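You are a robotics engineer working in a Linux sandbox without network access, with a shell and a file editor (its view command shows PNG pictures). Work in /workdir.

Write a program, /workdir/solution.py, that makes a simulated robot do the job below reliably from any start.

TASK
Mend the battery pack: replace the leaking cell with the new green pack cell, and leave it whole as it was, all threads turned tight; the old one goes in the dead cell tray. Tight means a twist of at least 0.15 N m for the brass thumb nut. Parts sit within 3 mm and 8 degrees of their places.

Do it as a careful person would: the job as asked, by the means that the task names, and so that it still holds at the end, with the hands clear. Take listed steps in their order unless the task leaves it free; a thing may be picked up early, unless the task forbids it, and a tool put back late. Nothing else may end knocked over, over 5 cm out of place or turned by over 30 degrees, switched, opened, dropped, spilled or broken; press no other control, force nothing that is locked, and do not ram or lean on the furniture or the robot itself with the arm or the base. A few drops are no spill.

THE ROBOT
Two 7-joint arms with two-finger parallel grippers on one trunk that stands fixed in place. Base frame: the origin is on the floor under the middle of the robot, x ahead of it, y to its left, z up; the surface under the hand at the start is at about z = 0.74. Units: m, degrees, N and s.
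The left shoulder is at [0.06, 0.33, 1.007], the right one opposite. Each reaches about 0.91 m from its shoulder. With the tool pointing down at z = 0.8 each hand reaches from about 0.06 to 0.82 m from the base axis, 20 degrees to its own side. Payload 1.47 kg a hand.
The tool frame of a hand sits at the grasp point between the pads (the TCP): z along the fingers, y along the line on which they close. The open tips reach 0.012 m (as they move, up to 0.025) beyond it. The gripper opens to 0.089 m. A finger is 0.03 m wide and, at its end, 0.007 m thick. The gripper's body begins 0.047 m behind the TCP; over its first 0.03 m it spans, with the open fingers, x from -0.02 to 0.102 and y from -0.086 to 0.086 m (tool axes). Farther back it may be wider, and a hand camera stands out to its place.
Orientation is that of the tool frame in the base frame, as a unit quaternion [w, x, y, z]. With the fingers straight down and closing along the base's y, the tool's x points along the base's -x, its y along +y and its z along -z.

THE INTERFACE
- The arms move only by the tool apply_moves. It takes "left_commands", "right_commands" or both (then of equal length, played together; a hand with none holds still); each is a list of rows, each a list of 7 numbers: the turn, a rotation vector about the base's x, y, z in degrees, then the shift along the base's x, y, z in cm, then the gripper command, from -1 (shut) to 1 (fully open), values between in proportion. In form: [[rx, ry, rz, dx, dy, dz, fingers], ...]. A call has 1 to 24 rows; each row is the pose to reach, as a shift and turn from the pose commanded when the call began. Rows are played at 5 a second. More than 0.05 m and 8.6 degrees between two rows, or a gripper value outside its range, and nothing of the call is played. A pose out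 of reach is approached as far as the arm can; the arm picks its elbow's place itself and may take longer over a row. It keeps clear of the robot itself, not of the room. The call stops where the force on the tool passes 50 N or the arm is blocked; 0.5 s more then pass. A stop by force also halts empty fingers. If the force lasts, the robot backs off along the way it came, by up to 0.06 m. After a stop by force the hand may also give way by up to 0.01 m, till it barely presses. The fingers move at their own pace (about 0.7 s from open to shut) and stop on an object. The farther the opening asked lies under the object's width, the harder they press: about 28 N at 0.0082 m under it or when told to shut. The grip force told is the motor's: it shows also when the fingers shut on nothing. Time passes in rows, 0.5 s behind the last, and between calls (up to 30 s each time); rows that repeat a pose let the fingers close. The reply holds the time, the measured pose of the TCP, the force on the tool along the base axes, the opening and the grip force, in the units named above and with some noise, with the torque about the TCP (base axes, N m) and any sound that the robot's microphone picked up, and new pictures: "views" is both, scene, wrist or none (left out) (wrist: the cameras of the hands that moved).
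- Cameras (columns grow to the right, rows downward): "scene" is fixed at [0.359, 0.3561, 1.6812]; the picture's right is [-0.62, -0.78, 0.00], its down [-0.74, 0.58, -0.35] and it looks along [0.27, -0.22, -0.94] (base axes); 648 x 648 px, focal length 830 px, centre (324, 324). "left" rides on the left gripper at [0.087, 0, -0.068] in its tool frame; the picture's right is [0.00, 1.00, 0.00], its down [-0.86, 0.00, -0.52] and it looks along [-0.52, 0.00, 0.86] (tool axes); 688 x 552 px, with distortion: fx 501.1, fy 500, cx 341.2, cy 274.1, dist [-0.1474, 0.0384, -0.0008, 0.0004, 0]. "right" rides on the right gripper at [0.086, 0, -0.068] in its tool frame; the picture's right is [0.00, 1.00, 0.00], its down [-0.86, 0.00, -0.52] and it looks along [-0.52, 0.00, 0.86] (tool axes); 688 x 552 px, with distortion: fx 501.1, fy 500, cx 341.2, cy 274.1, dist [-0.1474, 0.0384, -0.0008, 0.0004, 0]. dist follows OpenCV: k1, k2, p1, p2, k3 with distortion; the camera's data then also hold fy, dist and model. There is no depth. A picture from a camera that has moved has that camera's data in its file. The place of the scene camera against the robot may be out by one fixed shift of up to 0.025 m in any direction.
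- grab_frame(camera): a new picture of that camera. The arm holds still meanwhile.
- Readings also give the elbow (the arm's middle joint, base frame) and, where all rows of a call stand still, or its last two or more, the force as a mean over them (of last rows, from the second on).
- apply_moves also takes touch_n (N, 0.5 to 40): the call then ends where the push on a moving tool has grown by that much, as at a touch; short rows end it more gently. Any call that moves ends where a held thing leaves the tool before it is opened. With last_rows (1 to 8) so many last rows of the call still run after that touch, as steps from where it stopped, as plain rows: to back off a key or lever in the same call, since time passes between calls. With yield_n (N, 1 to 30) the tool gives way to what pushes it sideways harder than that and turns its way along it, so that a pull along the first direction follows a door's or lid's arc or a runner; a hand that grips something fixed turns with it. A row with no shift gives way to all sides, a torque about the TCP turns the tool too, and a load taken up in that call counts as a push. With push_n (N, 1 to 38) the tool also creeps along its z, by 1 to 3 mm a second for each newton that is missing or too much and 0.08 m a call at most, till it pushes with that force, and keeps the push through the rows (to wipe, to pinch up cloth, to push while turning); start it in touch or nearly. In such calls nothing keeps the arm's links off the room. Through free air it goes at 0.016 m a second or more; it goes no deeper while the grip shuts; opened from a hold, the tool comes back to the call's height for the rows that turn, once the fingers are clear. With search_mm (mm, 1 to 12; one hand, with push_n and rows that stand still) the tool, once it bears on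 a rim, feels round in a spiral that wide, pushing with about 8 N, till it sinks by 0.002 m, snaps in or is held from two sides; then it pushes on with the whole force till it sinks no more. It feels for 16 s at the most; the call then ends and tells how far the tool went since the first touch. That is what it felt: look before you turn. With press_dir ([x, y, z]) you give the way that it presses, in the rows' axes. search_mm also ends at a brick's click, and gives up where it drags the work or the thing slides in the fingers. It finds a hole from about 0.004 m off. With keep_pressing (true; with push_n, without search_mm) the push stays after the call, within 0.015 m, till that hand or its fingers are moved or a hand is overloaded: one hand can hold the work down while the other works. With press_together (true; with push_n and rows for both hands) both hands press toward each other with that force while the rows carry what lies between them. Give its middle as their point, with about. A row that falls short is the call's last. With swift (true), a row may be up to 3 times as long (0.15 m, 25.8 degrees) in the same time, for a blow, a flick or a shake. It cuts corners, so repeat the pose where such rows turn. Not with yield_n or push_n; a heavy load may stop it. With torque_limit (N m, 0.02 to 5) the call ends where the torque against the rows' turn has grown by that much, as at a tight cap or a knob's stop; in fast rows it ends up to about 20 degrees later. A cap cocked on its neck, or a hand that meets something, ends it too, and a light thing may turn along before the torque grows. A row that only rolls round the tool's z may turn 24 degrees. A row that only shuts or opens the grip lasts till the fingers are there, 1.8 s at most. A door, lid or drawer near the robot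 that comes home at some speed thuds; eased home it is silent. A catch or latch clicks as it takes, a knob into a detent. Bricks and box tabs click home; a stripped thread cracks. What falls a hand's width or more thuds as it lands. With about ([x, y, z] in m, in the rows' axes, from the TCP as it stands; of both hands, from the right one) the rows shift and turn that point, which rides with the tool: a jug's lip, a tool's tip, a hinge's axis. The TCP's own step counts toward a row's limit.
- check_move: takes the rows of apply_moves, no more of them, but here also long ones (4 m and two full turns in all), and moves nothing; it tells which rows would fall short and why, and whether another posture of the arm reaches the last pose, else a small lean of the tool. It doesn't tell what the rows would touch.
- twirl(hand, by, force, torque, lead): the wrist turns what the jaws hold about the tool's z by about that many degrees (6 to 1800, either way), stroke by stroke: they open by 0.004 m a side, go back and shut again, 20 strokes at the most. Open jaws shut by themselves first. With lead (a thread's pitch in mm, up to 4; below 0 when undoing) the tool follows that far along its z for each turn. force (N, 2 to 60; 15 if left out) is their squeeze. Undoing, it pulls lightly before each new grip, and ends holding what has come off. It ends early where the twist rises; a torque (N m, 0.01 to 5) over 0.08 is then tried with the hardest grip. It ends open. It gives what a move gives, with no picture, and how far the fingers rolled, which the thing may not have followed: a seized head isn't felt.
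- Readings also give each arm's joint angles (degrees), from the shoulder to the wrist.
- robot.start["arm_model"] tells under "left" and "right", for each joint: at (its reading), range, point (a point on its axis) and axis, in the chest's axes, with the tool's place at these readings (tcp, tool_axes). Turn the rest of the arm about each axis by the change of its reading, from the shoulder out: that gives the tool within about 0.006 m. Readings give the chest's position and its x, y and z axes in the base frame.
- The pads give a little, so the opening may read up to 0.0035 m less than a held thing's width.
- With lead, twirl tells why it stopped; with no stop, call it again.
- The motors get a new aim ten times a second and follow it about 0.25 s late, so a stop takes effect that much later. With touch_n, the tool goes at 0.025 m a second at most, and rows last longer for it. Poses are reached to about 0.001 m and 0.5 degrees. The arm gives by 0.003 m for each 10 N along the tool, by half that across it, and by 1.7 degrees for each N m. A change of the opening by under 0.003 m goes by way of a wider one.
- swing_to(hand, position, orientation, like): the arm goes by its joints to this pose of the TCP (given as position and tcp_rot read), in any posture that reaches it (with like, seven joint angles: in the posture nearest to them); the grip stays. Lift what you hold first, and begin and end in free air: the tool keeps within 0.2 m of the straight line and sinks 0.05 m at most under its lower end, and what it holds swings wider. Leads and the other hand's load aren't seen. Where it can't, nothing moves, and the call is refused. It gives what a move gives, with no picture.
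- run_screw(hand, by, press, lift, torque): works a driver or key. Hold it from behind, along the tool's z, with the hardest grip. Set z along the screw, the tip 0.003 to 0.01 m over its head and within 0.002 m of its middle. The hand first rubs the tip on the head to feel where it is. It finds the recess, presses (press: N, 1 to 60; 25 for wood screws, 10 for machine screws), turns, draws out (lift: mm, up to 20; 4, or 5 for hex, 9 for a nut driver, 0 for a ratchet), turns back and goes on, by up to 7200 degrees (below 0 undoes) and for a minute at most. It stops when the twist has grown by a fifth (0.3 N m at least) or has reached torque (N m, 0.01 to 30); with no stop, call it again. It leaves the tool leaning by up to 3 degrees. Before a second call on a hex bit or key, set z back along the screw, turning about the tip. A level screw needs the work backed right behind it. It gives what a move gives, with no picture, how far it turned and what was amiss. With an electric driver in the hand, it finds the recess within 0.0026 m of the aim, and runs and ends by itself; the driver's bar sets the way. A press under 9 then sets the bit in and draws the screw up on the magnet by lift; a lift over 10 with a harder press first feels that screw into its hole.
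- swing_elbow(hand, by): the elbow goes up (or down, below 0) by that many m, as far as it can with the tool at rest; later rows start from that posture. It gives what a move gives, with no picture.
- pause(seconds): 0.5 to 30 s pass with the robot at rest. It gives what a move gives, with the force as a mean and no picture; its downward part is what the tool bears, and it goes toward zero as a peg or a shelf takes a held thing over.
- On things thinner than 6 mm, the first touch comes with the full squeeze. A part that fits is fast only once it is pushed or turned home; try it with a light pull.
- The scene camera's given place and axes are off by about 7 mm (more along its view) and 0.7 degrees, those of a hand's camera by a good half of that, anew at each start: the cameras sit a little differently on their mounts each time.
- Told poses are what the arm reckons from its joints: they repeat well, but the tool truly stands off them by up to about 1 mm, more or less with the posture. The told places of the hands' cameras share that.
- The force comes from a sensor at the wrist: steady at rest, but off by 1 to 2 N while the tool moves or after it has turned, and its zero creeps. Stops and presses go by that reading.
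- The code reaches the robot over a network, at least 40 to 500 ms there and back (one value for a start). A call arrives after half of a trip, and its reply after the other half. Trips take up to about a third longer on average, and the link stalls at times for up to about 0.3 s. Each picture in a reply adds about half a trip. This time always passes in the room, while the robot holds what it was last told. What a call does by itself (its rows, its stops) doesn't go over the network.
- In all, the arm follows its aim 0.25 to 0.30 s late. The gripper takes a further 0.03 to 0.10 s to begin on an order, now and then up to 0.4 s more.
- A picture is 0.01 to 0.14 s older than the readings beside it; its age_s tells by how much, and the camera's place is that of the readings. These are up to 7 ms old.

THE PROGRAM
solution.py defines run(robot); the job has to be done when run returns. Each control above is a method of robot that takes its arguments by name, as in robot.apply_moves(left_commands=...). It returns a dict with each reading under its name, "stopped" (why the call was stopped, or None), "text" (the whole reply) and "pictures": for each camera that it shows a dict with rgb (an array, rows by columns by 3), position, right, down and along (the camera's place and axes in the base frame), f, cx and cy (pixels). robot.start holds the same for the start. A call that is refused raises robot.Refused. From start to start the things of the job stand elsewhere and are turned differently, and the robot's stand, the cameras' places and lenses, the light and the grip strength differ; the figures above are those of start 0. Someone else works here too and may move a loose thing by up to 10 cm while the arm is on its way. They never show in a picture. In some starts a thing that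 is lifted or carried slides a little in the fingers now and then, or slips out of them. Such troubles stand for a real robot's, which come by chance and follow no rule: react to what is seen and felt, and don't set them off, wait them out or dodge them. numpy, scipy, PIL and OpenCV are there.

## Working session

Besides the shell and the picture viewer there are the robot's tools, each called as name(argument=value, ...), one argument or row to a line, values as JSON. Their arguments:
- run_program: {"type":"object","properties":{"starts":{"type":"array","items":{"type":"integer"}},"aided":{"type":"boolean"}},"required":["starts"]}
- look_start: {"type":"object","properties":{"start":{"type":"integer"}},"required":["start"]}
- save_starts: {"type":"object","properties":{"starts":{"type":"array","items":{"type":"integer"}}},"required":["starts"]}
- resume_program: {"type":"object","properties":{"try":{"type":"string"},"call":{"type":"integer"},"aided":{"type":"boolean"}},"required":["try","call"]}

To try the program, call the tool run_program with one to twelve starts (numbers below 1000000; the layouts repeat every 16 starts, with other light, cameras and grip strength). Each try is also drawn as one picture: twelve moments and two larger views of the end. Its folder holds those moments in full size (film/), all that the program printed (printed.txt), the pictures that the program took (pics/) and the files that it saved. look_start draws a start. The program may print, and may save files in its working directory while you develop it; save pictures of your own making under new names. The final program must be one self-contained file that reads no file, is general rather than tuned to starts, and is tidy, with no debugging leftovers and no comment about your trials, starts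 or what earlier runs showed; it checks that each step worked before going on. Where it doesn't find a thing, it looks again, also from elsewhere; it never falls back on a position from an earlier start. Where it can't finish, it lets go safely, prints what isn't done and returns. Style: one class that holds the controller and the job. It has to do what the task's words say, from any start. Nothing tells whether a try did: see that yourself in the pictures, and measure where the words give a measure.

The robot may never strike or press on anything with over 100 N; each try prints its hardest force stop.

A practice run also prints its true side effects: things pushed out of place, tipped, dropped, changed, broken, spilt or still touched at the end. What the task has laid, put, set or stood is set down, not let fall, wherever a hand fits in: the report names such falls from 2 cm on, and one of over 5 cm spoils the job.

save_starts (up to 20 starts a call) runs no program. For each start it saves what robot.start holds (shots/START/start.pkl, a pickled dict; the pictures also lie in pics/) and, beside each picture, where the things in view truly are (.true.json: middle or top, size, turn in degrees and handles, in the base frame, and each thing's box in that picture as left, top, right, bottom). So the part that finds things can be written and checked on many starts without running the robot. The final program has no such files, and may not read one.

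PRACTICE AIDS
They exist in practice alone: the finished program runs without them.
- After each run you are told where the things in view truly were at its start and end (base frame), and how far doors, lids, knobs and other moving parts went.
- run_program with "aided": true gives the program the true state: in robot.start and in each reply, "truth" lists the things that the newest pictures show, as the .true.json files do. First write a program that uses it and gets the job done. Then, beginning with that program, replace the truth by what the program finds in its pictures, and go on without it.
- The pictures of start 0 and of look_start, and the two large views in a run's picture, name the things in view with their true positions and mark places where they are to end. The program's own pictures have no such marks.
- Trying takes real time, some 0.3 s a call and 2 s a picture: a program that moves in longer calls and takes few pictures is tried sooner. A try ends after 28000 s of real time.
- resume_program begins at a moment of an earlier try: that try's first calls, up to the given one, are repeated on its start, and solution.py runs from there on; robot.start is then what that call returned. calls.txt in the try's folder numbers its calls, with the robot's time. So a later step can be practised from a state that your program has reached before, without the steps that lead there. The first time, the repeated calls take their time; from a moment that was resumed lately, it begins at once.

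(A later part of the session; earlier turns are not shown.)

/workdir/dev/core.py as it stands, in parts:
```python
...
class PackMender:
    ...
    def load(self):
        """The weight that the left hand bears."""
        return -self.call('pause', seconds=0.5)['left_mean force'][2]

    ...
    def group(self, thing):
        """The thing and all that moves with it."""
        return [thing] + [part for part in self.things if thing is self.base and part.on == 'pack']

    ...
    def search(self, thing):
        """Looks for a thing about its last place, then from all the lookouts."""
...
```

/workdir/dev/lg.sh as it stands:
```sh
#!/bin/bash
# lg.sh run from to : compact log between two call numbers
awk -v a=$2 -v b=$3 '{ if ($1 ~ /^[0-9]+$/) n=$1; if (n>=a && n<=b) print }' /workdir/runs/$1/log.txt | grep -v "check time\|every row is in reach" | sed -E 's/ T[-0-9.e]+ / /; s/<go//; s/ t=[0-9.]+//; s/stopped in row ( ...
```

```bash
cd /workdir; for s in 0 1 2 4 5 7 8 10 12 13 14 15; do echo "--- $s"; grep -n "INJECT\|TROUBLE" runs/024_start$s/log.txt | cut -c1-110 | awk '{k=$0; sub(/^[0-9]+:/,"",k); if (k!=p) print; p=k}' | head -20; done
```

```text
--- 0
166:INJECT thumb nut [0.5625 0.2573 0.8345 | -30.0 0.2 0.1]
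169:TROUBLE the thumb nut slipped out of the fingers
212:TROUBLE the thumb nut is nowhere to be seen
--- 1
281:INJECT cover [0.5536 0.1939 0.8674 | -120.2 -0.2 0.1]
284:TROUBLE the cover slipped out of the fingers
344:TROUBLE the right hand fell short of its goal
356:TROUBLE in recover the right hand fell short of its goal
442:TROUBLE the right hand fell short of its goal
454:TROUBLE in recover the right hand fell short of its goal
--- 2
381:TROUBLE the clamp bar does not come off
420:INJECT clamp bar [0.4601 0.2159 0.8729 | -10.5 -0.6 -0.0]
423:TROUBLE the clamp bar slipped out of the fingers
529:INJECT new cell [0.5826 0.1580 0.7709 | 94.8 0.0 -0.1]
532:TROUBLE the new cell slipped out of the fingers
633:TROUBLE something is in the way of the clamp bar
805:TROUBLE the board is not where it was
912:INJECT thumb nut [0.3403 0.2626 0.8433 | -29.9 0.1 0.3]
915:TROUBLE the thumb nut slipped out of the fingers
960:INJECT thumb nut [0.4794 0.2936 0.8114 | -165.2 0.2 -0.0]
963:TROUBLE the thumb nut slipped out of the fingers
1072:TROUBLE the pack is not where it was
1081:TROUBLE in recover stopped in row 2 (left hand): the force on the tool passed its limit at 64 N (the read
1089:TROUBLE in recover stopped in row 2 (left hand): the force on the tool passed its limit at 69 N (the read
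1097:TROUBLE in recover stopped in row 5 (left hand): the force on the tool passed its limit at 50 N (the read
1105:TROUBLE in recover stopped in row 2 (left hand): the force on the tool passed its limit at 68 N (the read
1292:TROUBLE the thumb nut does not come off
1367:TROUBLE the fingers missed the thumb nut
--- 4
265:INJECT cover [0.4379 0.3079 0.8352 | -87.7 -0.4 -0.0]
268:TROUBLE the cover slipped out of the fingers
306:INJECT cover [0.4384 0.3105 0.8674 | -88.4 0.1 -0.1]
309:TROUBLE the cover slipped out of the fingers
471:INJECT clamp bar [0.3558 0.4242 0.7985 | -62.9 0.1 0.2]
474:TROUBLE the clamp bar slipped out of the fingers
538:TROUBLE the leaking cell slipped out of the fingers
621:TROUBLE the new cell is not where it was
676:TROUBLE something is in the way of the new cell
785:INJECT new cell [0.7213 0.3123 0.7708 | -70.7 -0.2 -0.2]
788:TROUBLE the new cell slipped out of the fingers
995:TROUBLE the cover does not come off
--- 5
351:INJECT clamp bar [0.5265 0.1677 0.8368 | 23.2 -0.5 -0.0]
354:TROUBLE the clamp bar slipped out of the fingers
397:INJECT clamp bar [0.4206 0.1727 0.7734 | -90.0 -0.0 0.0]
400:TROUBLE the clamp bar slipped out of the fingers
574:TROUBLE something is in the way of the clamp bar
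--- 7
224:INJECT thumb nut [0.4650 0.0667 0.8341 | -30.3 -1.4 0.0]
227:TROUBLE the thumb nut slipped out of the fingers
304:INJECT board [0.4836 0.1272 0.8294 | -108.3 0.4 0.1]
307:TROUBLE the board slipped out of the fingers
362:INJECT clamp bar [0.4919 0.2708 0.8434 | -29.9 -0.3 0.3]
365:TROUBLE the clamp bar slipped out of the fingers
510:INJECT new cell [0.6604 0.3756 0.8406 | 33.7 0.1 0.3]
513:TROUBLE the new cell slipped out of the fingers
--- 8
162:INJECT thumb nut [0.6911 0.3103 0.8427 | -90.1 -0.1 0.2]
165:TROUBLE the thumb nut slipped out of the fingers
397:INJECT clamp bar [0.6472 0.1648 0.9105 | 32.0 -0.3 -0.1]
400:TROUBLE the clamp bar slipped out of the fingers
593:INJECT clamp bar [0.3606 0.3314 0.7707 | 60.1 0.1 0.1]
596:TROUBLE the clamp bar slipped out of the fingers
670:INJECT clamp bar [0.5058 0.3310 0.8427 | -59.4 -0.3 0.1]
673:TROUBLE the clamp bar slipped out of the fingers
931:TROUBLE the thumb nut does not go into its place
--- 10
442:TROUBLE the right hand fell short of its goal
--- 12
259:INJECT thumb nut [0.4907 0.2015 0.8432 | -60.0 0.2 -0.1]
262:TROUBLE the thumb nut slipped out of the fingers
376:INJECT clamp bar [0.5613 0.1023 0.8356 | -13.3 -0.6 -0.2]
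379:TROUBLE the clamp bar slipped out of the fingers
415:INJECT clamp bar [0.6116 0.1225 0.8471 | -164.9 -8.6 -0.2]
418:TROUBLE the clamp bar slipped out of the fingers
469:INJECT clamp bar [0.5533 0.0657 0.8359 | -12.9 -0.9 0.0]
472:TROUBLE the clamp bar slipped out of the fingers
703:TROUBLE the board is not where it was
--- 13
366:INJECT clamp bar [0.5022 0.0674 0.8350 | -20.2 -0.2 0.1]
369:TROUBLE the clamp bar slipped out of the fingers
397:TROUBLE something is in the way of the clamp bar
468:INJECT clamp bar [0.4809 0.0522 0.8358 | 162.7 0.9 -0.0]
471:TROUBLE the clamp bar slipped out of the fingers
642:TROUBLE something is in the way of the clamp bar
805:INJECT board [0.3909 0.2311 0.8287 | -90.4 -0.2 -0.2]
808:TROUBLE the board slipped out of the fingers
--- 14
110:TROUBLE stopped in row 6 (left hand): the arm was blocked (forearm on something outside); the commanded po
115:TROUBLE stopped in row 3 (left hand): the arm was blocked (forearm on something outside); the commanded po
126:TROUBLE stopped in row 5 (left hand): the arm was blocked (forearm on something outside); the commanded po
131:TROUBLE stopped in row 3 (left hand): the arm was blocked (forearm on something outside); the commanded po
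144:TROUBLE stopped in row 4 (left hand): the arm was blocked (forearm on something outside); the commanded po
146:TROUBLE in recover stopped in row 5 (left hand): the arm was blocked (forearm on something outside); the c
151:TROUBLE stopped in row 2 (left hand): the arm was blocked; the commanded pose is now the measured one
220:INJECT thumb nut [0.4678 0.2460 0.8347 | 149.9 0.5 -0.5]
223:TROUBLE the thumb nut slipped out of the fingers
--- 15
```

```bash
cd /workdir; dev/lg.sh 024_start14 30 100 230
```

```text
30 move<travel<survey [10] l[0.4226 0.1922 0.9103 | 105.0 0.2 -0.1] F[0.2, -0.1, -0.2] w0.0888 sw16 j147,19,-128,139,18,54,-69
31 VIEW 8 survey
32 move<travel<survey [17] l[0.4282 0.2066 0.9099 | -150.0 0.0 0.0] F[0.3, 0.0, -0.3] w0.0888 sw32 j126,31,-113,137,33,60,22
33 VIEW 9 survey
34 move<travel<survey [14] l[0.4163 0.2093 0.9097 | -60.0 -0.0 0.2] F[0.4, -0.1, -0.2] w0.0888 sw55 j117,52,-110,137,50,74,99
35 VIEW 10 survey
   fit pack(table) v[8, 9, 10] [0.4236 0.1994 0.7400 | -132.0 0.0 0.0] sup 0.87 seen 0.97 d [-0.0007 0.0037 0.0000 | 0.0 0.0 0.0]
   fit pack(table) v[8, 9, 10, 1, 2, 3, 4, 5, 6, 7] [0.4236 0.1994 0.7400 | -132.2 0.0 0.0] sup 0.87 seen 0.69 d [0.0000 -0.0000 0.0000 | -0.2 0.0 0.0]
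   mount [-0.0002 0.0020 0.0002 | 0.2 0.1 -0.2] table 0.74
   chose [0.4236 0.1994 0.8295 | -132.2 0.0 0.0] [0.0149 0.0096]
37 tuck<move<travel<survey swing_elbow['left', 0.0436] l[0.4164 0.2097 0.9098 | -59.9 -0.3 0.0] F[0.2, 0.1, -0.3] w0.0888 sw41 j124,40,-113,139,41,65,106
38 move<travel<survey [12] l[0.4236 0.1985 0.8799 | -132.4 0.1 -0.2] F[0.1, 0.0, -0.3] w0.0888 sw22 j130,23,-112,140,27,52,47
39 move<touch_top<touch_top<survey [2] l[0.4234 0.2005 0.8576 | -132.2 -0.2 0.2] F[0.3, -0.2, -0.3] w0.0888 sw18 j128,19,-109,142,25,46,48
40 fingers<touch_top<touch_top<survey [2] l[0.4234 0.2006 0.8576 | -132.2 -0.2 0.2] F[0.3, -0.1, -0.3] w0.0 sw18 j128,19,-109,143,25,46,48
41 feel<touch_top<touch_top<survey [19, 2.5] l[0.4237 0.1999 0.8464 | -132.2 -0.2 0.2] F[-0.1, 0.0, 0.0] w0.0 sw17 j125,17,-105,143,24,44,49 STOP r12
42 move<touch_top<touch_top<survey [3] l[0.4231 0.1992 0.8662 | -132.4 0.3 -0.0] F[0.2, 0.2, -0.4] w0.0 sw21 j129,21,-110,142,26,48,48
   top of cover: 0.70 mm
   fit pack(table) v[8, 9, 10] [0.4236 0.1994 0.7407 | -132.2 0.0 0.0] sup 0.87 seen 0.97 d [-0.0000 0.0000 0.0000 | 0.1 0.0 0.0]
   fit pack(table) v[8, 9, 10, 1, 2, 3, 4, 5, 6, 7] [0.4236 0.1994 0.7407 | -132.3 0.0 0.0] sup 0.88 seen 0.69 d [0.0000 0.0000 0.0000 | -0.1 0.0 0.0]
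   mount [-0.0002 0.0026 -0.0004 | 0.2 0.1 -0.2] table 0.7407
   wall 0.546 ground 0.313
   fit dead cell tray(None) v[3] [0.6072 0.4446 0.7407 | 89.9 0.0 0.0] sup 0.88 seen 0.87 
   fit dead cell tray(None) v[3] [0.6072 0.4446 0.7407 | -90.1 0.0 0.0] sup 0.88 seen 0.87 
   fit dead cell tray(None) v[4] [0.6077 0.4438 0.7407 | 90.0 0.0 0.0] sup 0.94 seen 1.00 
   fit dead cell tray(None) v[4] [0.6077 0.4438 0.7407 | -90.0 0.0 0.0] sup 0.94 seen 1.00 
   fit new cell(None) v[1] [0.6928 0.3019 0.7407 | 65.8 -0.1 -0.0] sup 0.68 seen 1.00 
   fit new cell(None) v[1] [0.6860 0.2867 0.7407 | -114.3 0.3 0.0] sup 0.71 seen 1.00 
   fit new cell(None) v[2] [0.6904 0.2964 0.7407 | 65.4 -0.1 -0.0] sup 0.80 seen 1.00 
   fit new cell(None) v[2] [0.6863 0.2875 0.7407 | -114.4 -0.0 0.0] sup 0.76 seen 1.00 
   fit new cell(None) v[3] [0.6904 0.2957 0.7407 | 65.6 -0.0 0.0] sup 0.99 seen 1.00 
   fit new cell(None) v[3] [0.6862 0.2866 0.7407 | -114.5 -0.2 0.0] sup 0.66 seen 1.00 
   fit new cell(None) v[5] [0.6925 0.3004 0.7407 | 65.7 -0.1 0.0] sup 0.71 seen 1.00 
   fit new cell(None) v[5] [0.6864 0.2870 0.7407 | -114.1 0.2 0.0] sup 0.72 seen 1.00 
   fit new cell(None) v[6] [0.6869 0.2875 0.7407 | 64.9 -0.0 -0.0] sup 0.53 seen 0.44 
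   fit new cell(None) v[6] [0.6861 0.2857 0.7407 | -115.3 -0.1 0.0] sup 0.57 seen 0.65 
   fit new cell(None) v[7] [0.6908 0.2968 0.7407 | 66.0 -0.1 0.0] sup 0.67 seen 1.00 
   fit new cell(None) v[7] [0.6863 0.2868 0.7407 | -114.4 0.0 0.0] sup 0.71 seen 1.00 
   wall 0.546 ground 0.324
== STEP 1 draw the pack near call 42
== STEP 2 take off the thumb nut call 42
43 fingers<reach_for<wind_up<unscrew [2] l[0.4231 0.1992 0.8661 | -132.4 0.3 -0.0] F[0.1, 0.0, -0.3] w0.036 sw21 j129,21,-110,142,26,48,48 cpu4.2
   chose [0.4666 0.2468 0.8307 | -132.3 0.0 0.0] [0.015  0.0149 0.0149 0.0149]
45 move<travel<reach_for<wind_up [4] l[0.4667 0.2474 0.8951 | -132.4 0.3 -0.0] F[0.0, 0.0, -0.2] w0.036 sw15 j120,15,-110,135,18,52,46
46 VIEW 11 look<reach_for<wind_up<unscrew
   fit pack(table) v[11] [0.4233 0.1992 0.7407 | -132.3 0.0 0.0] sup 0.75 seen 0.80 d [0.0003 -0.0001 0.0000 | 0.0 0.0 0.0]
47 move<settle<reach_for<wind_up [2] l[0.4666 0.2464 0.8963 | -132.4 -0.1 0.3] F[0.0, -0.1, -0.1] w0.036 sw15 j120,15,-110,134,18,52,45
48 move<creep<reach_for<wind_up [15, 2.5] l[0.4659 0.2466 0.8296 | -132.4 -0.2 -0.5] F[0.0, 0.1, 0.1] w0.036 sw-10 j117,-10,-106,138,-16,40,71
49 VIEW 12 look<reach_for<wind_up<unscrew
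   fit pack(table) v[12] [0.4231 0.1991 0.7407 | -132.3 0.0 0.0] sup 0.67 seen 0.59 d [0.0002 -0.0001 0.0000 | -0.1 0.0 0.0]
50 move<settle<reach_for<wind_up [2] l[0.4661 0.2465 0.8311 | -132.4 0.1 0.0] F[0.0, -0.1, -0.1] w0.036 sw-9 j116,-10,-105,139,-15,40,70
51 roll<wind_up<unscrew<pick_up [8] l[0.4668 0.2462 0.8324 | 146.6 0.2 -0.2] F[0.0, 0.0, 0.1] w0.036 sw-24 j108,-24,-96,137,-35,46,4 STOP r6 the arm was blocked (forearm on something outside); the commanded pose is now the measure
TROUBLE r6 the arm was blocked (forearm on something outside); the commanded pose is now the measured one
52 move<recover<recover [9] l[0.4667 0.2443 0.9110 | 146.3 0.2 -0.4] F[0.0, 0.0, -0.2] w0.036 sw-28 j91,-26,-74,132,-30,59,2
   chose [0.4662 0.2465 0.8307 | 137.7 0.0 0.0] [0.015  0.015  0.0149 0.0149]
54 move<travel<reach_for<wind_up [3] l[0.4675 0.2503 0.8994 | 140.0 -0.4 -0.5] F[0.0, -0.1, 0.0] w0.036 sw-24 j91,-23,-76,133,-28,56,-7 STOP r3 the arm was blocked (forearm on something outside); the commanded pose is now the meas
TROUBLE r3 the arm was blocked (forearm on something outside); the commanded pose is now the measured one
55 move<recover<recover [3] l[0.4675 0.2506 0.9103 | 140.1 -0.3 -0.4] F[-0.1, 0.1, 0.1] w0.036 sw-25 j89,-24,-74,132,-28,58,-7
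   chose [0.4662 0.2465 0.8307 | 167.7 0.0 0.0] [0.015  0.0149 0.0149 0.0149]
57 move<travel<reach_for<wind_up [5] l[0.4666 0.2460 0.8957 | 167.5 -0.3 0.0] F[0.1, 0.1, -0.1] w0.036 sw-18 j88,-17,-74,134,-21,53,15
58 VIEW 13 look<reach_for<wind_up<unscrew
   fit pack(table) v[13] [0.4235 0.1993 0.7407 | -132.2 0.0 0.0] sup 0.82 seen 0.79 d [-0.0004 0.0001 0.0000 | 0.1 0.0 0.0]
59 move<creep<reach_for<wind_up [15, 2.5] l[0.4658 0.2473 0.8307 | 167.5 0.1 -0.1] F[-0.1, 0.0, 0.1] w0.036 sw-12 j113,-12,-102,139,-18,40,13
60 VIEW 14 look<reach_for<wind_up<unscrew
   fit pack(table) v[14] [0.4232 0.1993 0.7407 | -132.2 0.0 0.0] sup 0.74 seen 0.51 d [0.0002 -0.0001 0.0000 | 0.0 0.0 0.0]
61 roll<wind_up<unscrew<pick_up [5] l[0.4675 0.2475 0.8330 | 97.3 -1.0 -1.0] F[0.2, 0.4, -0.2] w0.036 sw-25 j108,-24,-95,137,-36,46,-44 STOP r5 the arm was blocked (forearm on something outside); the commanded pose is now the meas
TROUBLE r5 the arm was blocked (forearm on something outside); the commanded pose is now the measured one
62 move<recover<recover [9] l[0.4677 0.2444 0.9113 | 96.8 -1.4 -1.2] F[0.1, 0.1, 0.0] w0.036 sw-28 j92,-27,-74,132,-32,59,-46
   chose [0.4662 0.2467 0.8307 | 77.8 0.0 0.0] [0.015  0.015  0.0149 0.0149]
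64 move<travel<reach_for<wind_up [4] l[0.4680 0.2472 0.9078 | 92.2 -1.8 -1.0] F[-0.1, 0.2, 0.0] w0.036 sw-25 j90,-24,-74,133,-30,58,-53 STOP r3 the arm was blocked (forearm on something outside); the commanded pose is now the meas
TROUBLE r3 the arm was blocked (forearm on something outside); the commanded pose is now the measured one
65 move<recover<recover [2] l[0.4678 0.2471 0.9107 | 92.2 -1.8 -1.0] F[-0.1, 0.2, 0.0] w0.036 sw-25 j90,-24,-73,132,-30,58,-53
   chose [0.4662 0.2467 0.8307 | 137.8 0.0 0.0] [0.015  0.015  0.0149 0.0148]
67 move<travel<reach_for<wind_up [8] l[0.4666 0.2469 0.8954 | 137.5 -0.3 -0.1] F[0.0, 0.1, 0.0] w0.036 sw-15 j84,-15,-71,134,-18,52,-17
68 VIEW 15 look<reach_for<wind_up<unscrew
   fit pack(table) v[15] [0.4233 0.1995 0.7407 | -132.2 0.0 0.0] sup 0.90 seen 0.83 d [-0.0002 -0.0001 0.0000 | -0.0 0.0 0.0]
69 move<creep<reach_for<wind_up [14, 2.5] l[0.4658 0.2461 0.8312 | 137.9 0.3 0.0] F[-0.1, -0.1, 0.1] w0.036 sw-11 j114,-11,-103,139,-16,40,-18
70 VIEW 16 look<reach_for<wind_up<unscrew
   fit pack(table) v[16] [0.4233 0.1996 0.7407 | -132.3 0.0 0.0] sup 0.76 seen 0.48 d [-0.0000 -0.0001 0.0000 | -0.0 0.0 0.0]
71 move<settle<reach_for<wind_up [2] l[0.4669 0.2472 0.8300 | 138.1 0.2 0.2] F[-0.2, 0.1, 0.1] w0.036 sw-11 j115,-11,-104,139,-17,40,-18
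72 move<settle<reach_for<wind_up [2] l[0.4662 0.2473 0.8313 | 137.7 -0.0 -0.1] F[0.0, 0.1, 0.1] w0.036 sw-11 j115,-11,-103,139,-17,40,-18
73 roll<wind_up<unscrew<pick_up [4] l[0.4667 0.2479 0.8311 | 64.4 -0.3 -0.4] F[-0.1, 0.0, 0.3] w0.036 sw-27 j107,-26,-95,137,-38,46,-76 STOP r4 the arm was blocked (forearm on something outside); the commanded pose is now the meas
TROUBLE r4 the arm was blocked (forearm on something outside); the commanded pose is now the measured one
74 move<recover<recover [9] l[0.4657 0.2452 0.8593 | 63.9 -0.6 -0.5] F[-0.1, 0.1, 0.2] w0.036 sw-25 j100,-24,-86,136,-33,49,-80 STOP r5 the arm was blocked (forearm on something outside); the commanded pose is now the measured one
TROUBLE in recover r5 the arm was blocked (forearm on something outside); the commanded pose is now the measured one
75 move<recover<recover [7] l[0.4655 0.2423 0.9107 | 63.5 -1.0 -0.3] F[-0.2, 0.0, 0.3] w0.036 sw-28 j91,-26,-73,133,-31,59,-80
   chose [0.4663 0.2470 0.8307 | 167.7 0.0 0.0] [0.015  0.0149 0.0149 0.0148]
77 move<travel<reach_for<wind_up [16] l[0.4653 0.2447 0.9100 | 66.8 -0.6 -0.4] F[-0.3, 0.0, 0.3] w0.036 sw-27 j90,-26,-73,133,-30,58,-78 STOP r2 the arm was blocked; the commanded pose is now the measured one
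TROUBLE r2 the arm was blocked; the commanded pose is now the measured one
78 move<recover<recover [2] l[0.4656 0.2446 0.9109 | 66.8 -0.6 -0.4] F[-0.2, 0.3, 0.1] w0.036 sw-27 j90,-26,-73,133,-30,58,-78
   chose [0.4663 0.2470 0.8307 | 167.7 0.0 0.0] [0.015  0.0149 0.0149 0.0148]
80 move<travel<reach_for<wind_up [16] l[0.4658 0.2470 0.8958 | 167.7 -0.1 -0.2] F[-0.1, -0.2, -0.1] w0.036 sw-9 j72,-10,-59,135,-11,51,8
81 VIEW 17 look<reach_for<wind_up<unscrew
   fit pack(table) v[17] [0.4235 0.1993 0.7407 | -132.2 0.0 0.0] sup 0.81 seen 0.79 d [0.0001 0.0004 0.0000 | 0.0 0.0 0.0]
82 move<settle<reach_for<wind_up [2] l[0.4671 0.2470 0.8959 | 167.7 -0.1 -0.2] F[-0.2, -0.1, -0.1] w0.036 sw-9 j72,-10,-60,135,-11,51,8
83 move<creep<reach_for<wind_up [15, 2.5] l[0.4667 0.2466 0.8308 | 167.7 0.0 0.3] F[0.2, 0.1, 0.0] w0.036 sw5 j76,6,-65,139,9,39,-8
84 VIEW 18 look<reach_for<wind_up<unscrew
   fit pack(table) v[18] [0.4231 0.1993 0.7407 | -132.2 0.0 0.0] sup 0.73 seen 0.50 d [0.0002 -0.0004 0.0000 | 0.1 0.0 0.0]
85 tuck<wind_up<unscrew<pick_up swing_elbow['left', -0.0213] l[0.4666 0.2461 0.8299 | 167.7 0.2 0.3] F[0.1, -0.7, 0.2] w0.036 sw20 j93,20,-82,138,30,43,-23
86 tuck<wind_up<unscrew<pick_up swing_elbow['left', -0.0370] l[0.4667 0.2461 0.8304 | 167.7 0.2 0.3] F[-0.1, -0.2, 0.1] w0.036 sw37 j96,37,-87,136,48,53,-36
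87 tuck<wind_up<unscrew<pick_up swing_elbow['left', -0.0307] l[0.4670 0.2464 0.8308 | 167.7 0.3 0.3] F[0.2, 0.1, 0.1] w0.036 sw48 j96,47,-89,135,57,61,-42
88 roll<wind_up<unscrew<pick_up [5] l[0.4666 0.2457 0.8306 | 59.7 0.4 0.5] F[-0.1, 0.0, 0.2] w0.036 sw23 j94,23,-82,137,33,46,-133
89 fingers<grip<unscrew<pick_up [2] l[0.4658 0.2469 0.8305 | 60.3 0.4 0.5] F[-1.8, 0.5, 0.5] w0.0236 sw23 j94,23,-83,137,33,46,-133
90 roll<unscrew<pick_up<take_off [23] l[0.4660 0.2459 0.8310 | -29.7 0.3 0.4] F[-3.8, -0.5, 1.2] w0.0236 sw73 j95,71,-95,132,72,81,113
91 fingers<unscrew<pick_up<take_off [2] l[0.4660 0.2459 0.8310 | -29.4 0.3 0.4] F[-0.1, 0.2, 0.4] w0.0356 sw73 j95,71,-95,132,72,81,114
92 roll<unscrew<pick_up<take_off [13] l[0.4668 0.2466 0.8312 | 59.1 0.4 0.4] F[-0.2, 0.3, 0.2] w0.0356 sw24 j94,24,-83,137,34,46,-134
93 fingers<grip<unscrew<pick_up [2] l[0.4672 0.2465 0.8314 | 59.7 0.5 0.3] F[1.1, -0.4, 0.5] w0.0236 sw24 j94,24,-83,137,34,46,-134
94 roll<unscrew<pick_up<take_off [15] l[0.4668 0.2463 0.8320 | -30.1 0.1 0.2] F[1.0, -0.8, 0.4] w0.0236 sw73 j95,71,-96,132,72,81,113
95 fingers<unscrew<pick_up<take_off [2] l[0.4667 0.2464 0.8319 | -30.6 0.1 0.2] F[-0.1, 0.0, 0.5] w0.0364 sw73 j95,71,-96,132,72,81,112
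96 roll<unscrew<pick_up<take_off [12] l[0.4660 0.2457 0.8313 | 59.8 0.3 0.3] F[-0.4, 0.0, 0.0] w0.0364 sw25 j95,24,-84,137,35,46,-134
97 fingers<grip<unscrew<pick_up [2] l[0.4665 0.2462 0.8317 | 60.1 0.4 0.2] F[-0.9, -1.0, 0.3] w0.0236 sw25 j94,24,-84,137,35,47,-134
98 roll<unscrew<pick_up<take_off [15] l[0.4660 0.2456 0.8325 | -29.8 0.4 0.1] F[-4.1, -2.0, 1.2] w0.0236 sw74 j95,72,-96,132,72,82,113
99 fingers<unscrew<pick_up<take_off [2] l[0.4660 0.2456 0.8325 | -29.8 0.4 0.1] F[0.0, 0.2, 0.5] w0.0356 sw74 j95,72,-96,132,72,82,113
100 roll<unscrew<pick_up<take_off [13] l[0.4665 0.2461 0.8326 | 59.6 0.3 0.4] F[-0.2, 0.0, 0.5] w0.0356 sw26 j95,25,-84,136,36,47,-135
```

View /workdir/runs/024_start14/film.png

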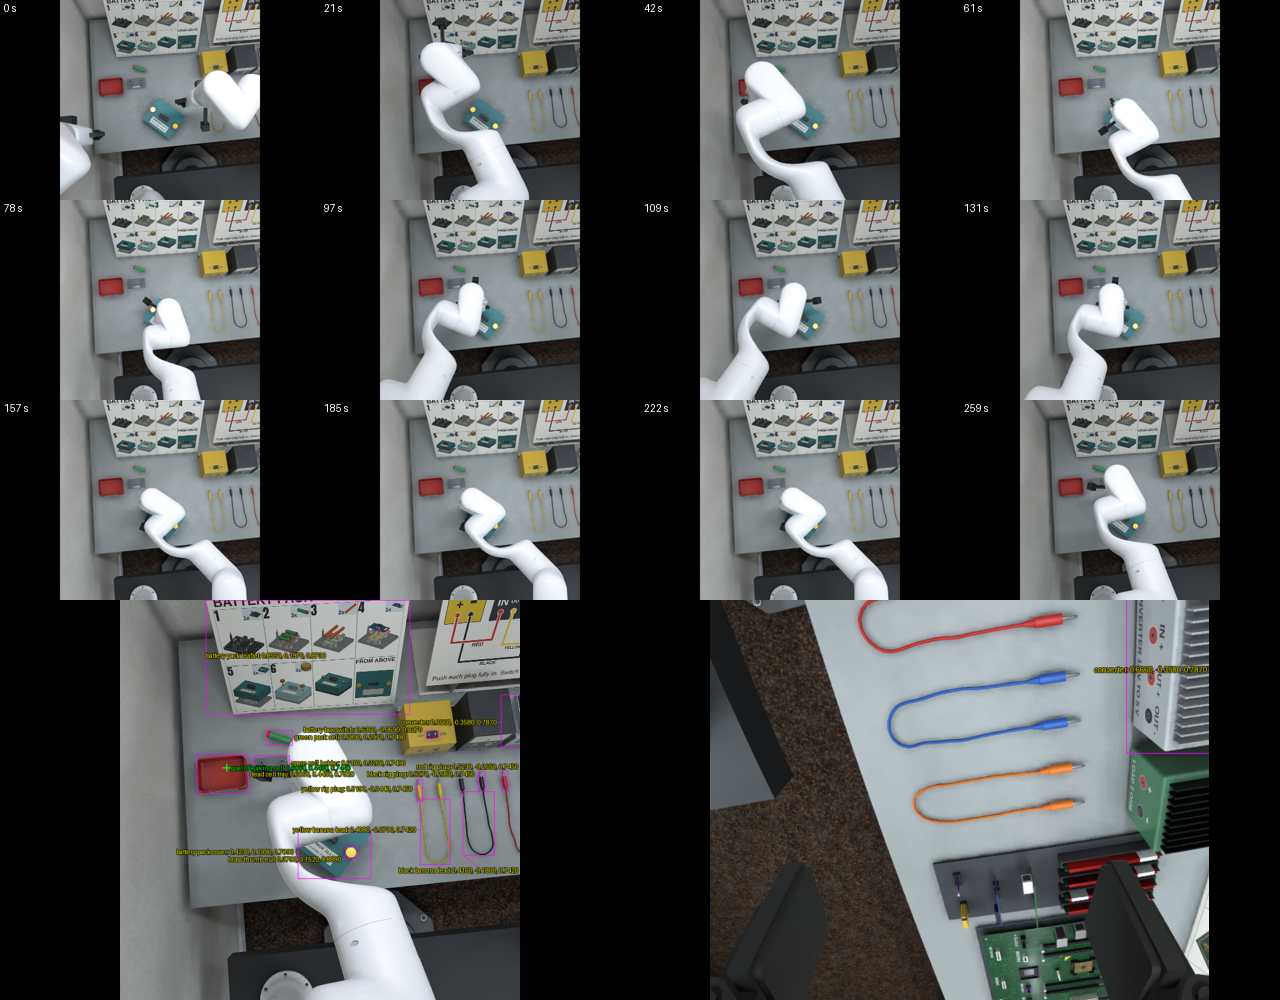

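```bash
cd /workdir; for s in 0 1 2 4 5 7 8 10 12 13 14 15; do python - <<E
import re
L=[l for l in open('runs/024_start$s/log.txt') if ' sw' in l and ' l[' in l]
sw=[int(re.search(r' sw(-?\d+)',l).group(1)) for l in L]
import numpy as np
sw=np.array(sw)
print($s, 'n',len(sw),'min',sw[3:].min(),'<0:',(sw[3:]<0).sum(),'<8:',(sw[3:]<8).sum(),'max',sw.max(), 'first neg', [L[i].split()[0]+':'+L[i].split()[2][:30] for i in range(4,len(sw)) if sw[i]<0<=sw[i-1]][:4])
E
done; dev/lg.sh 024_start1 215 245 250
```

```text
0 n 318 min 10 <0: 0 <8: 0 max 65 first neg []
1 n 215 min 13 <0: 0 <8: 0 max 63 first neg []
2 n 917 min -23 <0: 26 <8: 66 max 72 first neg ['169:move<creep<set_down<park', '196:move<set_down<park<take_off', '218:move<pick_up<take_off<go']
4 n 804 min -8 <0: 4 <8: 31 max 74 first neg ['425:move<creep<reach_for<pick_up']
5 n 422 min 10 <0: 0 <8: 0 max 65 first neg []
7 n 602 min -25 <0: 83 <8: 123 max 69 first neg ['620:screw<fasten<go', '622:screw<fasten<go', '624:screw<fasten<go', '626:screw<fasten<go']
8 n 749 min -6 <0: 21 <8: 38 max 69 first neg ['786:screw<fasten<go', '788:screw<fasten<go', '790:screw<fasten<go', '792:screw<fasten<go']
10 n 587 min -8 <0: 22 <8: 31 max 61 first neg ['591:screw<fasten<go', '593:screw<fasten<go', '595:screw<fasten<go', '597:screw<fasten<go']
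12 n 629 min -9 <0: 21 <8: 50 max 66 first neg ['661:screw<fasten<go', '663:screw<fasten<go', '665:screw<fasten<go', '667:screw<fasten<go']
13 n 724 min -8 <0: 20 <8: 65 max 65 first neg ['780:screw<fasten<go', '782:screw<fasten<go', '784:screw<fasten<go', '786:screw<fasten<go']
14 n 116 min -28 <0: 23 <8: 24 max 77 first neg ['48:move<creep<reach_for<wind_up']
15 n 535 min -7 <0: 20 <8: 50 max 70 first neg ['509:screw<fasten<go', '511:screw<fasten<go', '513:screw<fasten<go', '515:screw<fasten<go']
215 VIEW 25 look<reach_for<pick_up<take_off
   fit cover(table) v[25] [0.5429 0.2436 0.7679 | -132.0 -9.8 13.1] sup 0.89 seen 0.75 d [0.0000 -0.0004 0.0001 | 0.0 0.0 0.0]
216 move<creep<reach_for<pick_up [15, 2.5] l[0.5392 0.2632 0.8389 | -132.1 -9.6 13.5] F[-0.1, -0.1, -0.2] w0.0459 sw28 j68,30,-70,125,56,56,12
217 VIEW 26 look<reach_for<pick_up<take_off
   fit cover(table) v[26] [0.5426 0.2433 0.7679 | -132.0 -9.8 13.1] sup 0.66 seen 0.79 d [0.0004 0.0000 -0.0001 | -0.0 -0.0 -0.0]
218 move<settle<reach_for<pick_up [2] l[0.5382 0.2635 0.8378 | -131.9 -9.8 13.1] F[0.1, -0.2, 0.0] w0.0459 sw28 j67,30,-70,124,56,56,13
219 fingers<grip<pick_up<take_off [2] l[0.5382 0.2634 0.8377 | -131.9 -9.8 13.1] F[-0.3, -0.1, -0.3] w0.0159 sw28 j67,30,-70,124,56,56,13
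220 load<pick_up<take_off pause[0.5] l[0.5382 0.2634 0.8377 | -131.9 -9.8 13.1] F[-0.2, -0.3, -0.1] w0.0159 sw28 j67,30,-70,124,56,56,13
221 feel<pick_up<take_off [17, 20] l[0.5375 0.2633 0.8584 | -131.9 -9.8 13.1] F[0.0, -0.2, -1.3] w0.0159 sw28 j71,28,-74,124,54,58,15
222 load<pick_up<take_off pause[0.5] l[0.5375 0.2634 0.8582 | -131.9 -9.8 13.1] F[0.3, 0.0, -1.1] w0.0159 sw28 j71,28,-74,124,54,58,15
223 move<pick_up<take_off [2] l[0.5378 0.2643 0.8677 | -131.9 -9.8 13.1] F[0.1, 0.3, -1.0] w0.0159 sw27 j72,27,-76,124,52,59,16
224 VIEW 27 park<take_off
   gauge cover v27 [-0.0017 0.0005 -0.0785 | 0.0 0.4 -0.0] d[-1.7  0.5 -5.7] sup 0.91 score 223/223
   chose [0.5098 0.3812 0.8190 | -165.0 -0.4 0.0] [0.034  0.0332 0.0324 0.0316]
226 move<travel<set_down<park [7] l[0.5382 0.2637 0.9411 | -131.9 -9.8 13.1] F[0.2, -0.2, -0.9] w0.0159 sw25 j83,23,-89,119,43,66,23
227 tuck<move<travel<set_down swing_elbow['left', -0.0755] l[0.5381 0.2640 0.9402 | -131.9 -9.8 13.1] F[0.4, 0.1, -1.0] w0.0159 sw53 j80,48,-98,117,64,85,11
228 move<travel<set_down<park [10] l[0.5100 0.3801 0.9404 | -164.8 -0.5 -0.3] F[0.0, -0.1, -1.2] w0.0159 sw53 j76,48,-100,119,48,78,-27
229 move<travel<set_down<park [8] l[0.5088 0.3824 0.8542 | -164.8 -0.3 -0.0] F[0.0, -0.1, -1.2] w0.0159 sw52 j72,50,-88,125,56,67,-31
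230 VIEW 28 set_down<park<take_off
   gauge cover v28 [-0.0026 0.0008 -0.0783 | 0.1 0.5 0.0] d[-1.   0.3  0.1] sup 0.94 score 234/239
231 move<settle<set_down<park [2] l[0.5100 0.3810 0.8541 | -165.3 -0.3 -0.0] F[-0.1, 0.2, -1.0] w0.0159 sw52 j72,50,-88,125,56,67,-31 cpu1.1
232 move<settle<set_down<park [2] l[0.5089 0.3812 0.8537 | -165.3 -0.3 -0.0] F[0.0, -0.1, -1.2] w0.0159 sw52 j72,50,-88,126,56,67,-31
233 move<creep<set_down<park [6, 2.5] l[0.5089 0.3817 0.8331 | -164.8 -1.0 0.2] F[-0.2, 0.2, -1.1] w0.0159 sw51 j70,50,-85,126,58,65,-32
234 feel<set_down<park<take_off [22, 2.5] l[0.5094 0.3809 0.8195 | -164.8 -0.6 0.2] F[0.0, -0.2, -0.1] w0.0159 sw51 j69,50,-83,126,59,63,-32 STOP r14
235 fingers<release<release<set_down [2] l[0.5085 0.3813 0.8196 | -164.8 -0.6 0.2] F[0.2, -0.1, -0.1] w0.0363 sw51 j69,50,-83,126,59,63,-32
236 move<set_down<park<take_off [4] l[0.5089 0.3812 0.8598 | -164.8 -0.6 0.2] F[0.4, 0.1, -0.2] w0.0363 sw50 j72,48,-89,125,54,67,-30
== STEP 5 take off the board call 236
237 move<travel<hold_down<pick_up [6] l[0.5537 0.2506 0.9173 | -164.9 -0.4 -0.2] F[0.0, 0.1, 0.2] w0.0363 sw55 j80,50,-90,111,52,78,-11
238 move<travel<hold_down<pick_up [3] l[0.5714 0.1997 0.9409 | -165.1 0.1 0.2] F[0.6, 0.2, 0.0] w0.0363 sw56 j80,51,-89,102,52,81,-5
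239 VIEW 29 look<hold_down<pick_up<take_off
   fit pack(table) v[29] [0.5529 0.1946 0.7405 | -120.3 0.0 0.0] sup 0.88 seen 0.94 d [-0.0004 0.0002 0.0000 | -0.3 0.0 0.0]
   chose [0.5529 0.1946 0.8115 | -120.3 0.0 0.0] [ 0.0149 -0.0016]
242 move<hold_down<pick_up<take_off [18] r[0.4123 0.0646 0.9984 | -64.4 0.3 37.5] F[-0.2, 0.5, -1.0] w0.0 j12,-11,38,135,-24,21,-44
243 move<hold_down<pick_up<take_off [3] r[0.4123 0.0641 0.9985 | -64.5 0.3 37.4] F[-0.1, 0.6, -0.9] w0.0 j12,-11,38,135,-24,21,-44
244 move<hold_down<pick_up<take_off [3] r[0.4124 0.0642 0.9985 | -64.5 0.3 37.4] F[-0.1, 0.6, -0.8] w0.0 j12,-11,38,135,-24,21,-44
245 move<hold_down<pick_up<take_off [3] r[0.4124 0.0641 0.9985 | -64.5 0.3 37.4] F[-0.1, 0.6, -0.8] w0.0 j12,-11,38,135,-24,21,-44
```

```bash
cd /workdir; sed -n 425,452p runs/024_start10/log.txt | cut -c1-220
```

```text
   fit pack(table) v[38] [0.6296 0.2072 0.7406 | -105.9 0.0 0.0] sup 0.44 seen 0.54 d [0.0005 0.0002 0.0000 | 0.1 0.0 0.0]
300 t=567.1 move<settle<reach_for<pick_up [2] l[0.6296 0.2072 0.7837 | -106.1 -0.0 -0.2] F[-0.2, -0.1, 0.4] T0.0 w0.0224 sw30 j49,45,-45,98,38,54,63
301 t=568.4 fingers<grip<pick_up<discard [2] l[0.6291 0.2072 0.7839 | -105.8 0.3 -0.0] F[-1.7, 1.1, 1.2] T-0.03 w0.0184 sw30 j49,45,-45,98,38,53,63
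302 t=569.5 load<pick_up<discard<go pause[0.5] l[0.6291 0.2072 0.7839 | -105.8 0.3 -0.0] F[-1.9, 1.4, 1.2] T-0.04 w0.0184 sw30 j49,45,-45,98,38,53,63
303 t=573.7 feel<pick_up<discard<go [17, 20] l[0.6300 0.2069 0.8042 | -105.8 0.2 -0.0] F[0.0, 0.2, -0.7] T0.0 w0.0184 sw30 j50,43,-46,98,37,55,64 HEARD pop
304 t=574.9 load<pick_up<discard<go pause[0.5] l[0.6299 0.2068 0.8041 | -105.8 0.2 -0.0] F[-0.1, 0.2, -0.8] T0.0 w0.0184 sw30 j50,43,-46,98,37,55,64
305 t=577.0 move<pick_up<discard<go [7] l[0.6298 0.2073 0.8652 | -105.8 0.2 -0.0] F[-0.3, 0.2, -0.5] T0.0 w0.0184 sw29 j52,38,-50,96,33,62,66
306 t=579.5 let_up<discard<go [9] r[0.5675 0.1573 0.7909 | 105.0 0.0 -42.1] F[-0.1, 0.0, 0.1] T0.0 w0.0 j76,51,-36,100,-18,2,152
307 t=581.4 move<let_up<discard<go [6] r[0.4840 0.1360 0.9014 | 105.0 -0.1 -42.1] F[0.0, -0.1, -0.1] T0.01 w0.0 j98,29,-51,118,-26,11,156
308 t=582.9 move<let_up<discard<go [5] r[0.4838 0.1367 0.9780 | 105.0 -0.1 -42.1] F[0.1, 0.0, -0.1] T0.01 w0.0 j101,20,-53,114,-27,22,152
309 t=583.9 move<let_up<discard<go [2] r[0.4839 0.1366 0.9778 | 105.0 0.0 -42.1] F[0.0, 0.0, 0.0] T0.0 w0.0 j101,20,-53,114,-27,22,152
310 t=584.8 move<let_up<discard<go [2] r[0.4839 0.1366 0.9778 | 105.0 -0.1 -42.1] F[0.0, 0.0, 0.0] T0.0 w0.0 j101,20,-53,114,-27,22,152
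311 t=585.7 move<let_up<discard<go [2] r[0.4839 0.1366 0.9778 | 105.0 -0.1 -42.1] F[0.0, 0.0, 0.1] T0.01 w0.0 j101,20,-53,114,-27,22,152
312 t=586.6 move<let_up<discard<go [2] r[0.4839 0.1366 0.9778 | 105.0 -0.1 -42.1] F[0.1, 0.1, 0.0] T0.0 w0.0 j101,20,-53,114,-27,22,152
313 t=587.6 move<let_up<discard<go [2] r[0.4839 0.1366 0.9778 | 105.0 -0.1 -42.1] F[0.0, 0.1, 0.0] T0.0 w0.0 j101,20,-53,114,-27,22,152
314 t=588.5 move<let_up<discard<go [2] r[0.4839 0.1366 0.9778 | 105.0 0.0 -42.1] F[0.0, 0.0, 0.1] T0.01 w0.0 j101,20,-53,114,-27,22,152
315 t=589.5 move<let_up<discard<go [2] r[0.4839 0.1366 0.9778 | 105.0 -0.1 -42.1] F[0.0, -0.1, 0.2] T0.01 w0.0 j101,20,-53,114,-27,22,152
TROUBLE the right hand fell short of its goal
316 t=592.2 move<recover<recover<go [6] l[0.6294 0.2076 0.9106 | -105.8 0.2 -0.0] F[-0.2, 0.3, -0.7] T0.01 w0.0184 sw28 j53,35,-52,93,29,67,68
317 t=594.7 let_up<recover<recover<go [9] r[0.4844 0.1359 1.0161 | 105.0 -0.1 -42.1] F[0.0, -0.1, 0.1] T0.01 w0.0 j102,16,-54,112,-27,27,149
318 t=596.6 move<let_up<recover<recover [5] r[0.4835 0.1357 0.9014 | 104.9 -0.2 -41.6] F[-0.1, 0.2, 0.1] T0.0 w0.0 j97,28,-50,118,-25,11,156
319 t=598.3 move<let_up<recover<recover [5] r[0.4836 0.1360 1.0017 | 104.9 0.2 -41.8] F[0.1, -0.2, -0.1] T0.03 w0.0 j102,17,-53,113,-27,26,150
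320 t=603.9 move<let_up<recover<recover [24] r[0.4200 -0.3599 1.0605 | -99.9 0.0 -0.4] F[0.7, -0.1, -0.7] T0.0 w0.0 j87,-63,-52,119,-47,105,-38
321 VIEW 39 park<recover<recover<go
   gauge leaking cell v39 [-0.0000 0.0003 -0.0315 | 180.0 0.1 -0.0] d[-0.1  0.3 -0.2] sup 0.77 score 41/54
322 check every row is in reach
   chose [0.4919 0.1457 0.7721 | -105.0 0.1 0.0] [0.0334 0.0333 0.0333 0.0333]
323 t=609.1 move<travel<set_down<park [14] l[0.4925 0.1464 0.8104 | -105.0 0.2 0.1] F[0.1, 0.3, -0.5] T0.0 w0.0184 sw20 j77,24,-55,127,29,43,77
```

```bash
cd /workdir; grep -n " r\[" runs/024_start1/log.txt | sed -n '1,4p;9,16p' | cut -c1-200; echo; grep -n "^24[01] \|^25[0-1] " runs/024_start1/log.txt | cut -c1-400; ls runs/024_start1; grep -n "^24[1-3]" runs/024_start1/calls.txt | cut -c1-600
```

```text
2:1 t=3.9 move<survey<go [16] r[0.4203 -0.3604 1.0602 | -100.2 -0.0 -0.2] F[1.0, 0.7, 0.0] T0.03 w0.0888 j3,-23,-6,124,-2,79,-82
336:242 t=460.0 move<hold_down<pick_up<take_off [18] r[0.4123 0.0646 0.9984 | -64.4 0.3 37.5] F[-0.2, 0.5, -1.0] T-0.02 w0.0 j12,-11,38,135,-24,21,-44
337:243 t=460.8 move<hold_down<pick_up<take_off [3] r[0.4123 0.0641 0.9985 | -64.5 0.3 37.4] F[-0.1, 0.6, -0.9] T-0.04 w0.0 j12,-11,38,135,-24,21,-44
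338:244 t=461.7 move<hold_down<pick_up<take_off [3] r[0.4124 0.0642 0.9985 | -64.5 0.3 37.4] F[-0.1, 0.6, -0.8] T-0.04 w0.0 j12,-11,38,135,-24,21,-44
343:249 t=465.9 move<hold_down<pick_up<take_off [3] r[0.4124 0.0641 0.9985 | -64.5 0.3 37.4] F[-0.2, 0.7, -0.8] T-0.05 w0.0 j12,-11,38,135,-24,21,-44
346:251 t=467.8 let_up<recover<recover<go [9] r[0.4123 0.0638 1.0003 | -64.5 0.3 37.4] F[-0.1, 0.7, -0.8] T-0.04 w0.0 j12,-11,38,135,-24,21,-44
347:252 t=469.5 move<let_up<recover<recover [5] r[0.4114 0.1161 0.9014 | -59.8 -0.4 42.3] F[0.0, 0.9, -0.8] T-0.07 w0.0 j3,15,50,127,-88,24,7
348:253 t=470.7 move<let_up<recover<recover [5] r[0.4111 0.1148 0.9612 | -59.9 -0.1 41.7] F[-0.3, 1.0, -0.8] T-0.08 w0.0 j-2,4,55,128,-62,19,-14
349:254 t=471.6 move<let_up<recover<recover [3] r[0.4111 0.1150 0.9612 | -59.9 -0.1 41.7] F[-0.2, 1.0, -1.0] T-0.08 w0.0 j-2,4,55,128,-62,19,-14
350:255 t=472.4 move<let_up<recover<recover [3] r[0.4111 0.1149 0.9612 | -59.9 -0.1 41.7] F[-0.3, 1.0, -1.0] T-0.09 w0.0 j-2,4,55,128,-62,19,-14
351:256 t=473.3 move<let_up<recover<recover [3] r[0.4111 0.1150 0.9612 | -59.9 -0.1 41.7] F[-0.2, 1.0, -0.9] T-0.08 w0.0 j-2,4,55,128,-62,19,-14
352:257 t=474.1 move<let_up<recover<recover [3] r[0.4111 0.1150 0.9612 | -59.9 -0.1 41.7] F[-0.2, 1.0, -1.0] T-0.09 w0.0 j-2,4,55,128,-62,19,-14

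333:240 check every row is in reach
335:241 check every row is in reach
345:250 t=467.0 move<recover<recover<go [2] l[0.5713 0.1999 0.9407 | -165.1 0.1 0.2] F[0.2, -0.1, 0.0] T0.0 w0.0363 sw56 j80,51,-89,103,52,81,-5
346:251 t=467.8 let_up<recover<recover<go [9] r[0.4123 0.0638 1.0003 | -64.5 0.3 37.4] F[-0.1, 0.7, -0.8] T-0.04 w0.0 j12,-11,38,135,-24,21,-44
calls.txt
film
film.png
log.txt
pics
printed.txt
solution.py
state00_0.bin
state01_40.bin
state02_40.bin
state03_109.bin
state04_180.bin
state05_236.bin
state06_326.bin
v
241:241 456.1 s check_move
242:242 460.0 s apply_moves
243:243 460.8 s apply_moves
```

```bash
cd /workdir; for s in 2 4 5 7 8 10 12 13 15; do echo "--- $s"; grep " r\[" runs/024_start$s/log.txt | sed -n '2,4p' | sed -E 's/ F\[[^]]*\] T[-0-9.]+//; s/<pick_up<take_off//' | cut -c1-150; done; python - <<E
import pickle
s=pickle.load(open('/workdir/shots/0/start.pkl','rb'))
print(s['arm_model']['right']['range'], s['arm_model']['left']['range'])
E
```

```text
--- 2
201 t=386.2 move<hold_down [16] r[0.5210 0.0637 0.9761 | -164.9 0.2 -50.0] w0.0 j23,20,3,101,57,63,-19
202 t=387.9 move<hold_down [5] r[0.5219 0.0634 0.8758 | -164.9 -0.1 -50.0] w0.0 j24,29,2,104,62,56,-30
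203 t=389.5 move<hold_down [5] r[0.4991 0.1449 0.8056 | -165.1 -0.3 -49.9] w0.0 j30,40,7,98,68,46,-32
--- 4
260 t=498.0 move<hold_down [20] r[0.3167 0.1670 0.9764 | -44.9 -0.0 50.1] w0.0 j-25,-20,83,138,-36,-6,-32
261 t=499.8 move<hold_down [5] r[0.3168 0.1674 0.8750 | -45.0 -0.1 50.1] w0.0 j-49,-39,106,141,-29,-25,-25
262 t=501.5 move<hold_down [5] r[0.3763 0.2273 0.8056 | -45.0 0.1 49.7] w0.0 j-73,-53,124,121,-29,-27,-20
--- 5
199 t=451.9 move<hold_down [19] r[0.5572 -0.0246 0.9759 | 14.8 0.1 50.1] w0.0 j138,-47,-105,103,6,53,-175
200 t=453.9 move<hold_down [5] r[0.5576 -0.0252 0.8765 | 15.3 0.1 50.0] w0.0 j139,-62,-108,106,-10,45,-173
201 t=455.9 move<hold_down [5] r[0.5353 0.0567 0.8054 | 15.0 -0.2 49.7] w0.0 j149,-78,-108,104,-34,36,-157
--- 7
204 t=400.3 move<hold_down [24] r[0.3376 0.0570 0.9910 | 105.0 -0.0 -41.8] w0.0 j-15,-54,74,141,42,31,108
205 t=401.9 move<hold_down [5] r[0.3375 0.0571 0.8927 | 104.9 0.1 -42.2] w0.0 j-24,-49,94,145,51,14,108
206 t=403.5 move<hold_down [5] r[0.4092 0.0761 0.8100 | 105.0 -0.0 -42.2] w0.0 j-62,-42,128,134,55,-6,100
--- 8
215 t=433.0 move<hold_down [16] r[0.5344 0.0549 0.9749 | -60.1 -0.1 50.1] w0.0 j5,10,30,120,-88,7,-3
216 t=434.7 move<hold_down [5] r[0.5337 0.0563 0.8765 | -59.9 -0.1 50.1] w0.0 j6,23,32,117,-125,15,30
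217 t=436.4 move<hold_down [5] r[0.6073 0.0960 0.8045 | -60.0 0.4 49.9] w0.0 j9,46,31,97,-126,18,22
--- 10
201 t=410.8 move<hold_down [24] r[0.4841 0.1364 0.9919 | 104.9 0.1 -42.2] w0.0 j21,14,35,110,-60,38,171
202 t=412.6 move<hold_down [5] r[0.4834 0.1359 0.8908 | 105.2 -0.1 -41.7] w0.0 j77,23,-30,115,-52,16,175
203 t=414.2 move<hold_down [5] r[0.5554 0.1550 0.8099 | 104.9 -0.0 -42.1] w0.0 j77,46,-36,103,-25,4,157
--- 12
230 t=462.4 move<hold_down [16] r[0.4839 -0.0483 1.0040 | 165.2 0.0 -35.0] w0.0 j14,-8,11,128,42,43,13
231 t=464.1 move<hold_down [5] r[0.4844 -0.0496 0.9035 | 164.8 0.0 -35.0] w0.0 j16,2,12,134,55,31,-2
232 t=465.8 move<hold_down [5] r[0.5005 0.0117 0.8135 | 165.0 0.1 -35.2] w0.0 j19,22,17,125,67,17,-13
--- 13
229 t=431.3 move<hold_down [12] r[0.3623 -0.0757 0.9753 | -44.9 0.1 49.9] w0.0 j47,-37,-15,173,-16,-6,-87
230 t=432.9 move<hold_down [5] r[0.3641 -0.0749 0.8764 | -45.0 0.0 50.2] w0.0 j46,-4,-14,175,-15,-42,-88
231 t=434.5 move<hold_down [5] r[0.4225 -0.0156 0.8042 | -44.9 0.0 50.2] w0.0 j47,26,-10,156,-11,-52,-84
--- 15
200 t=439.0 move<hold_down [20] r[0.3890 -0.0037 1.0032 | 134.9 0.1 -35.0] w0.0 j7,-28,38,146,39,25,62
201 t=440.8 move<hold_down [5] r[0.3890 -0.0040 0.9025 | 135.0 0.1 -35.1] w0.0 j12,-10,41,152,47,1,53
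202 t=442.9 move<hold_down [5] r[0.4340 0.0408 0.8137 | 135.0 -0.1 -35.0] w0.0 j34,18,15,143,20,-16,71
[[-175.0, 175.0], [-116.0, 118.0], [-175.0, 175.0], [-3.0, 181.0], [-175.0, 175.0], [-95.0, 178.0], [-175.0, 175.0]] [[-175.0, 175.0], [-116.0, 118.0], [-175.0, 175.0], [-3.0, 181.0], [-175.0, 175.0], [-95.0, 178.0], [-175.0, 175.0]]
```

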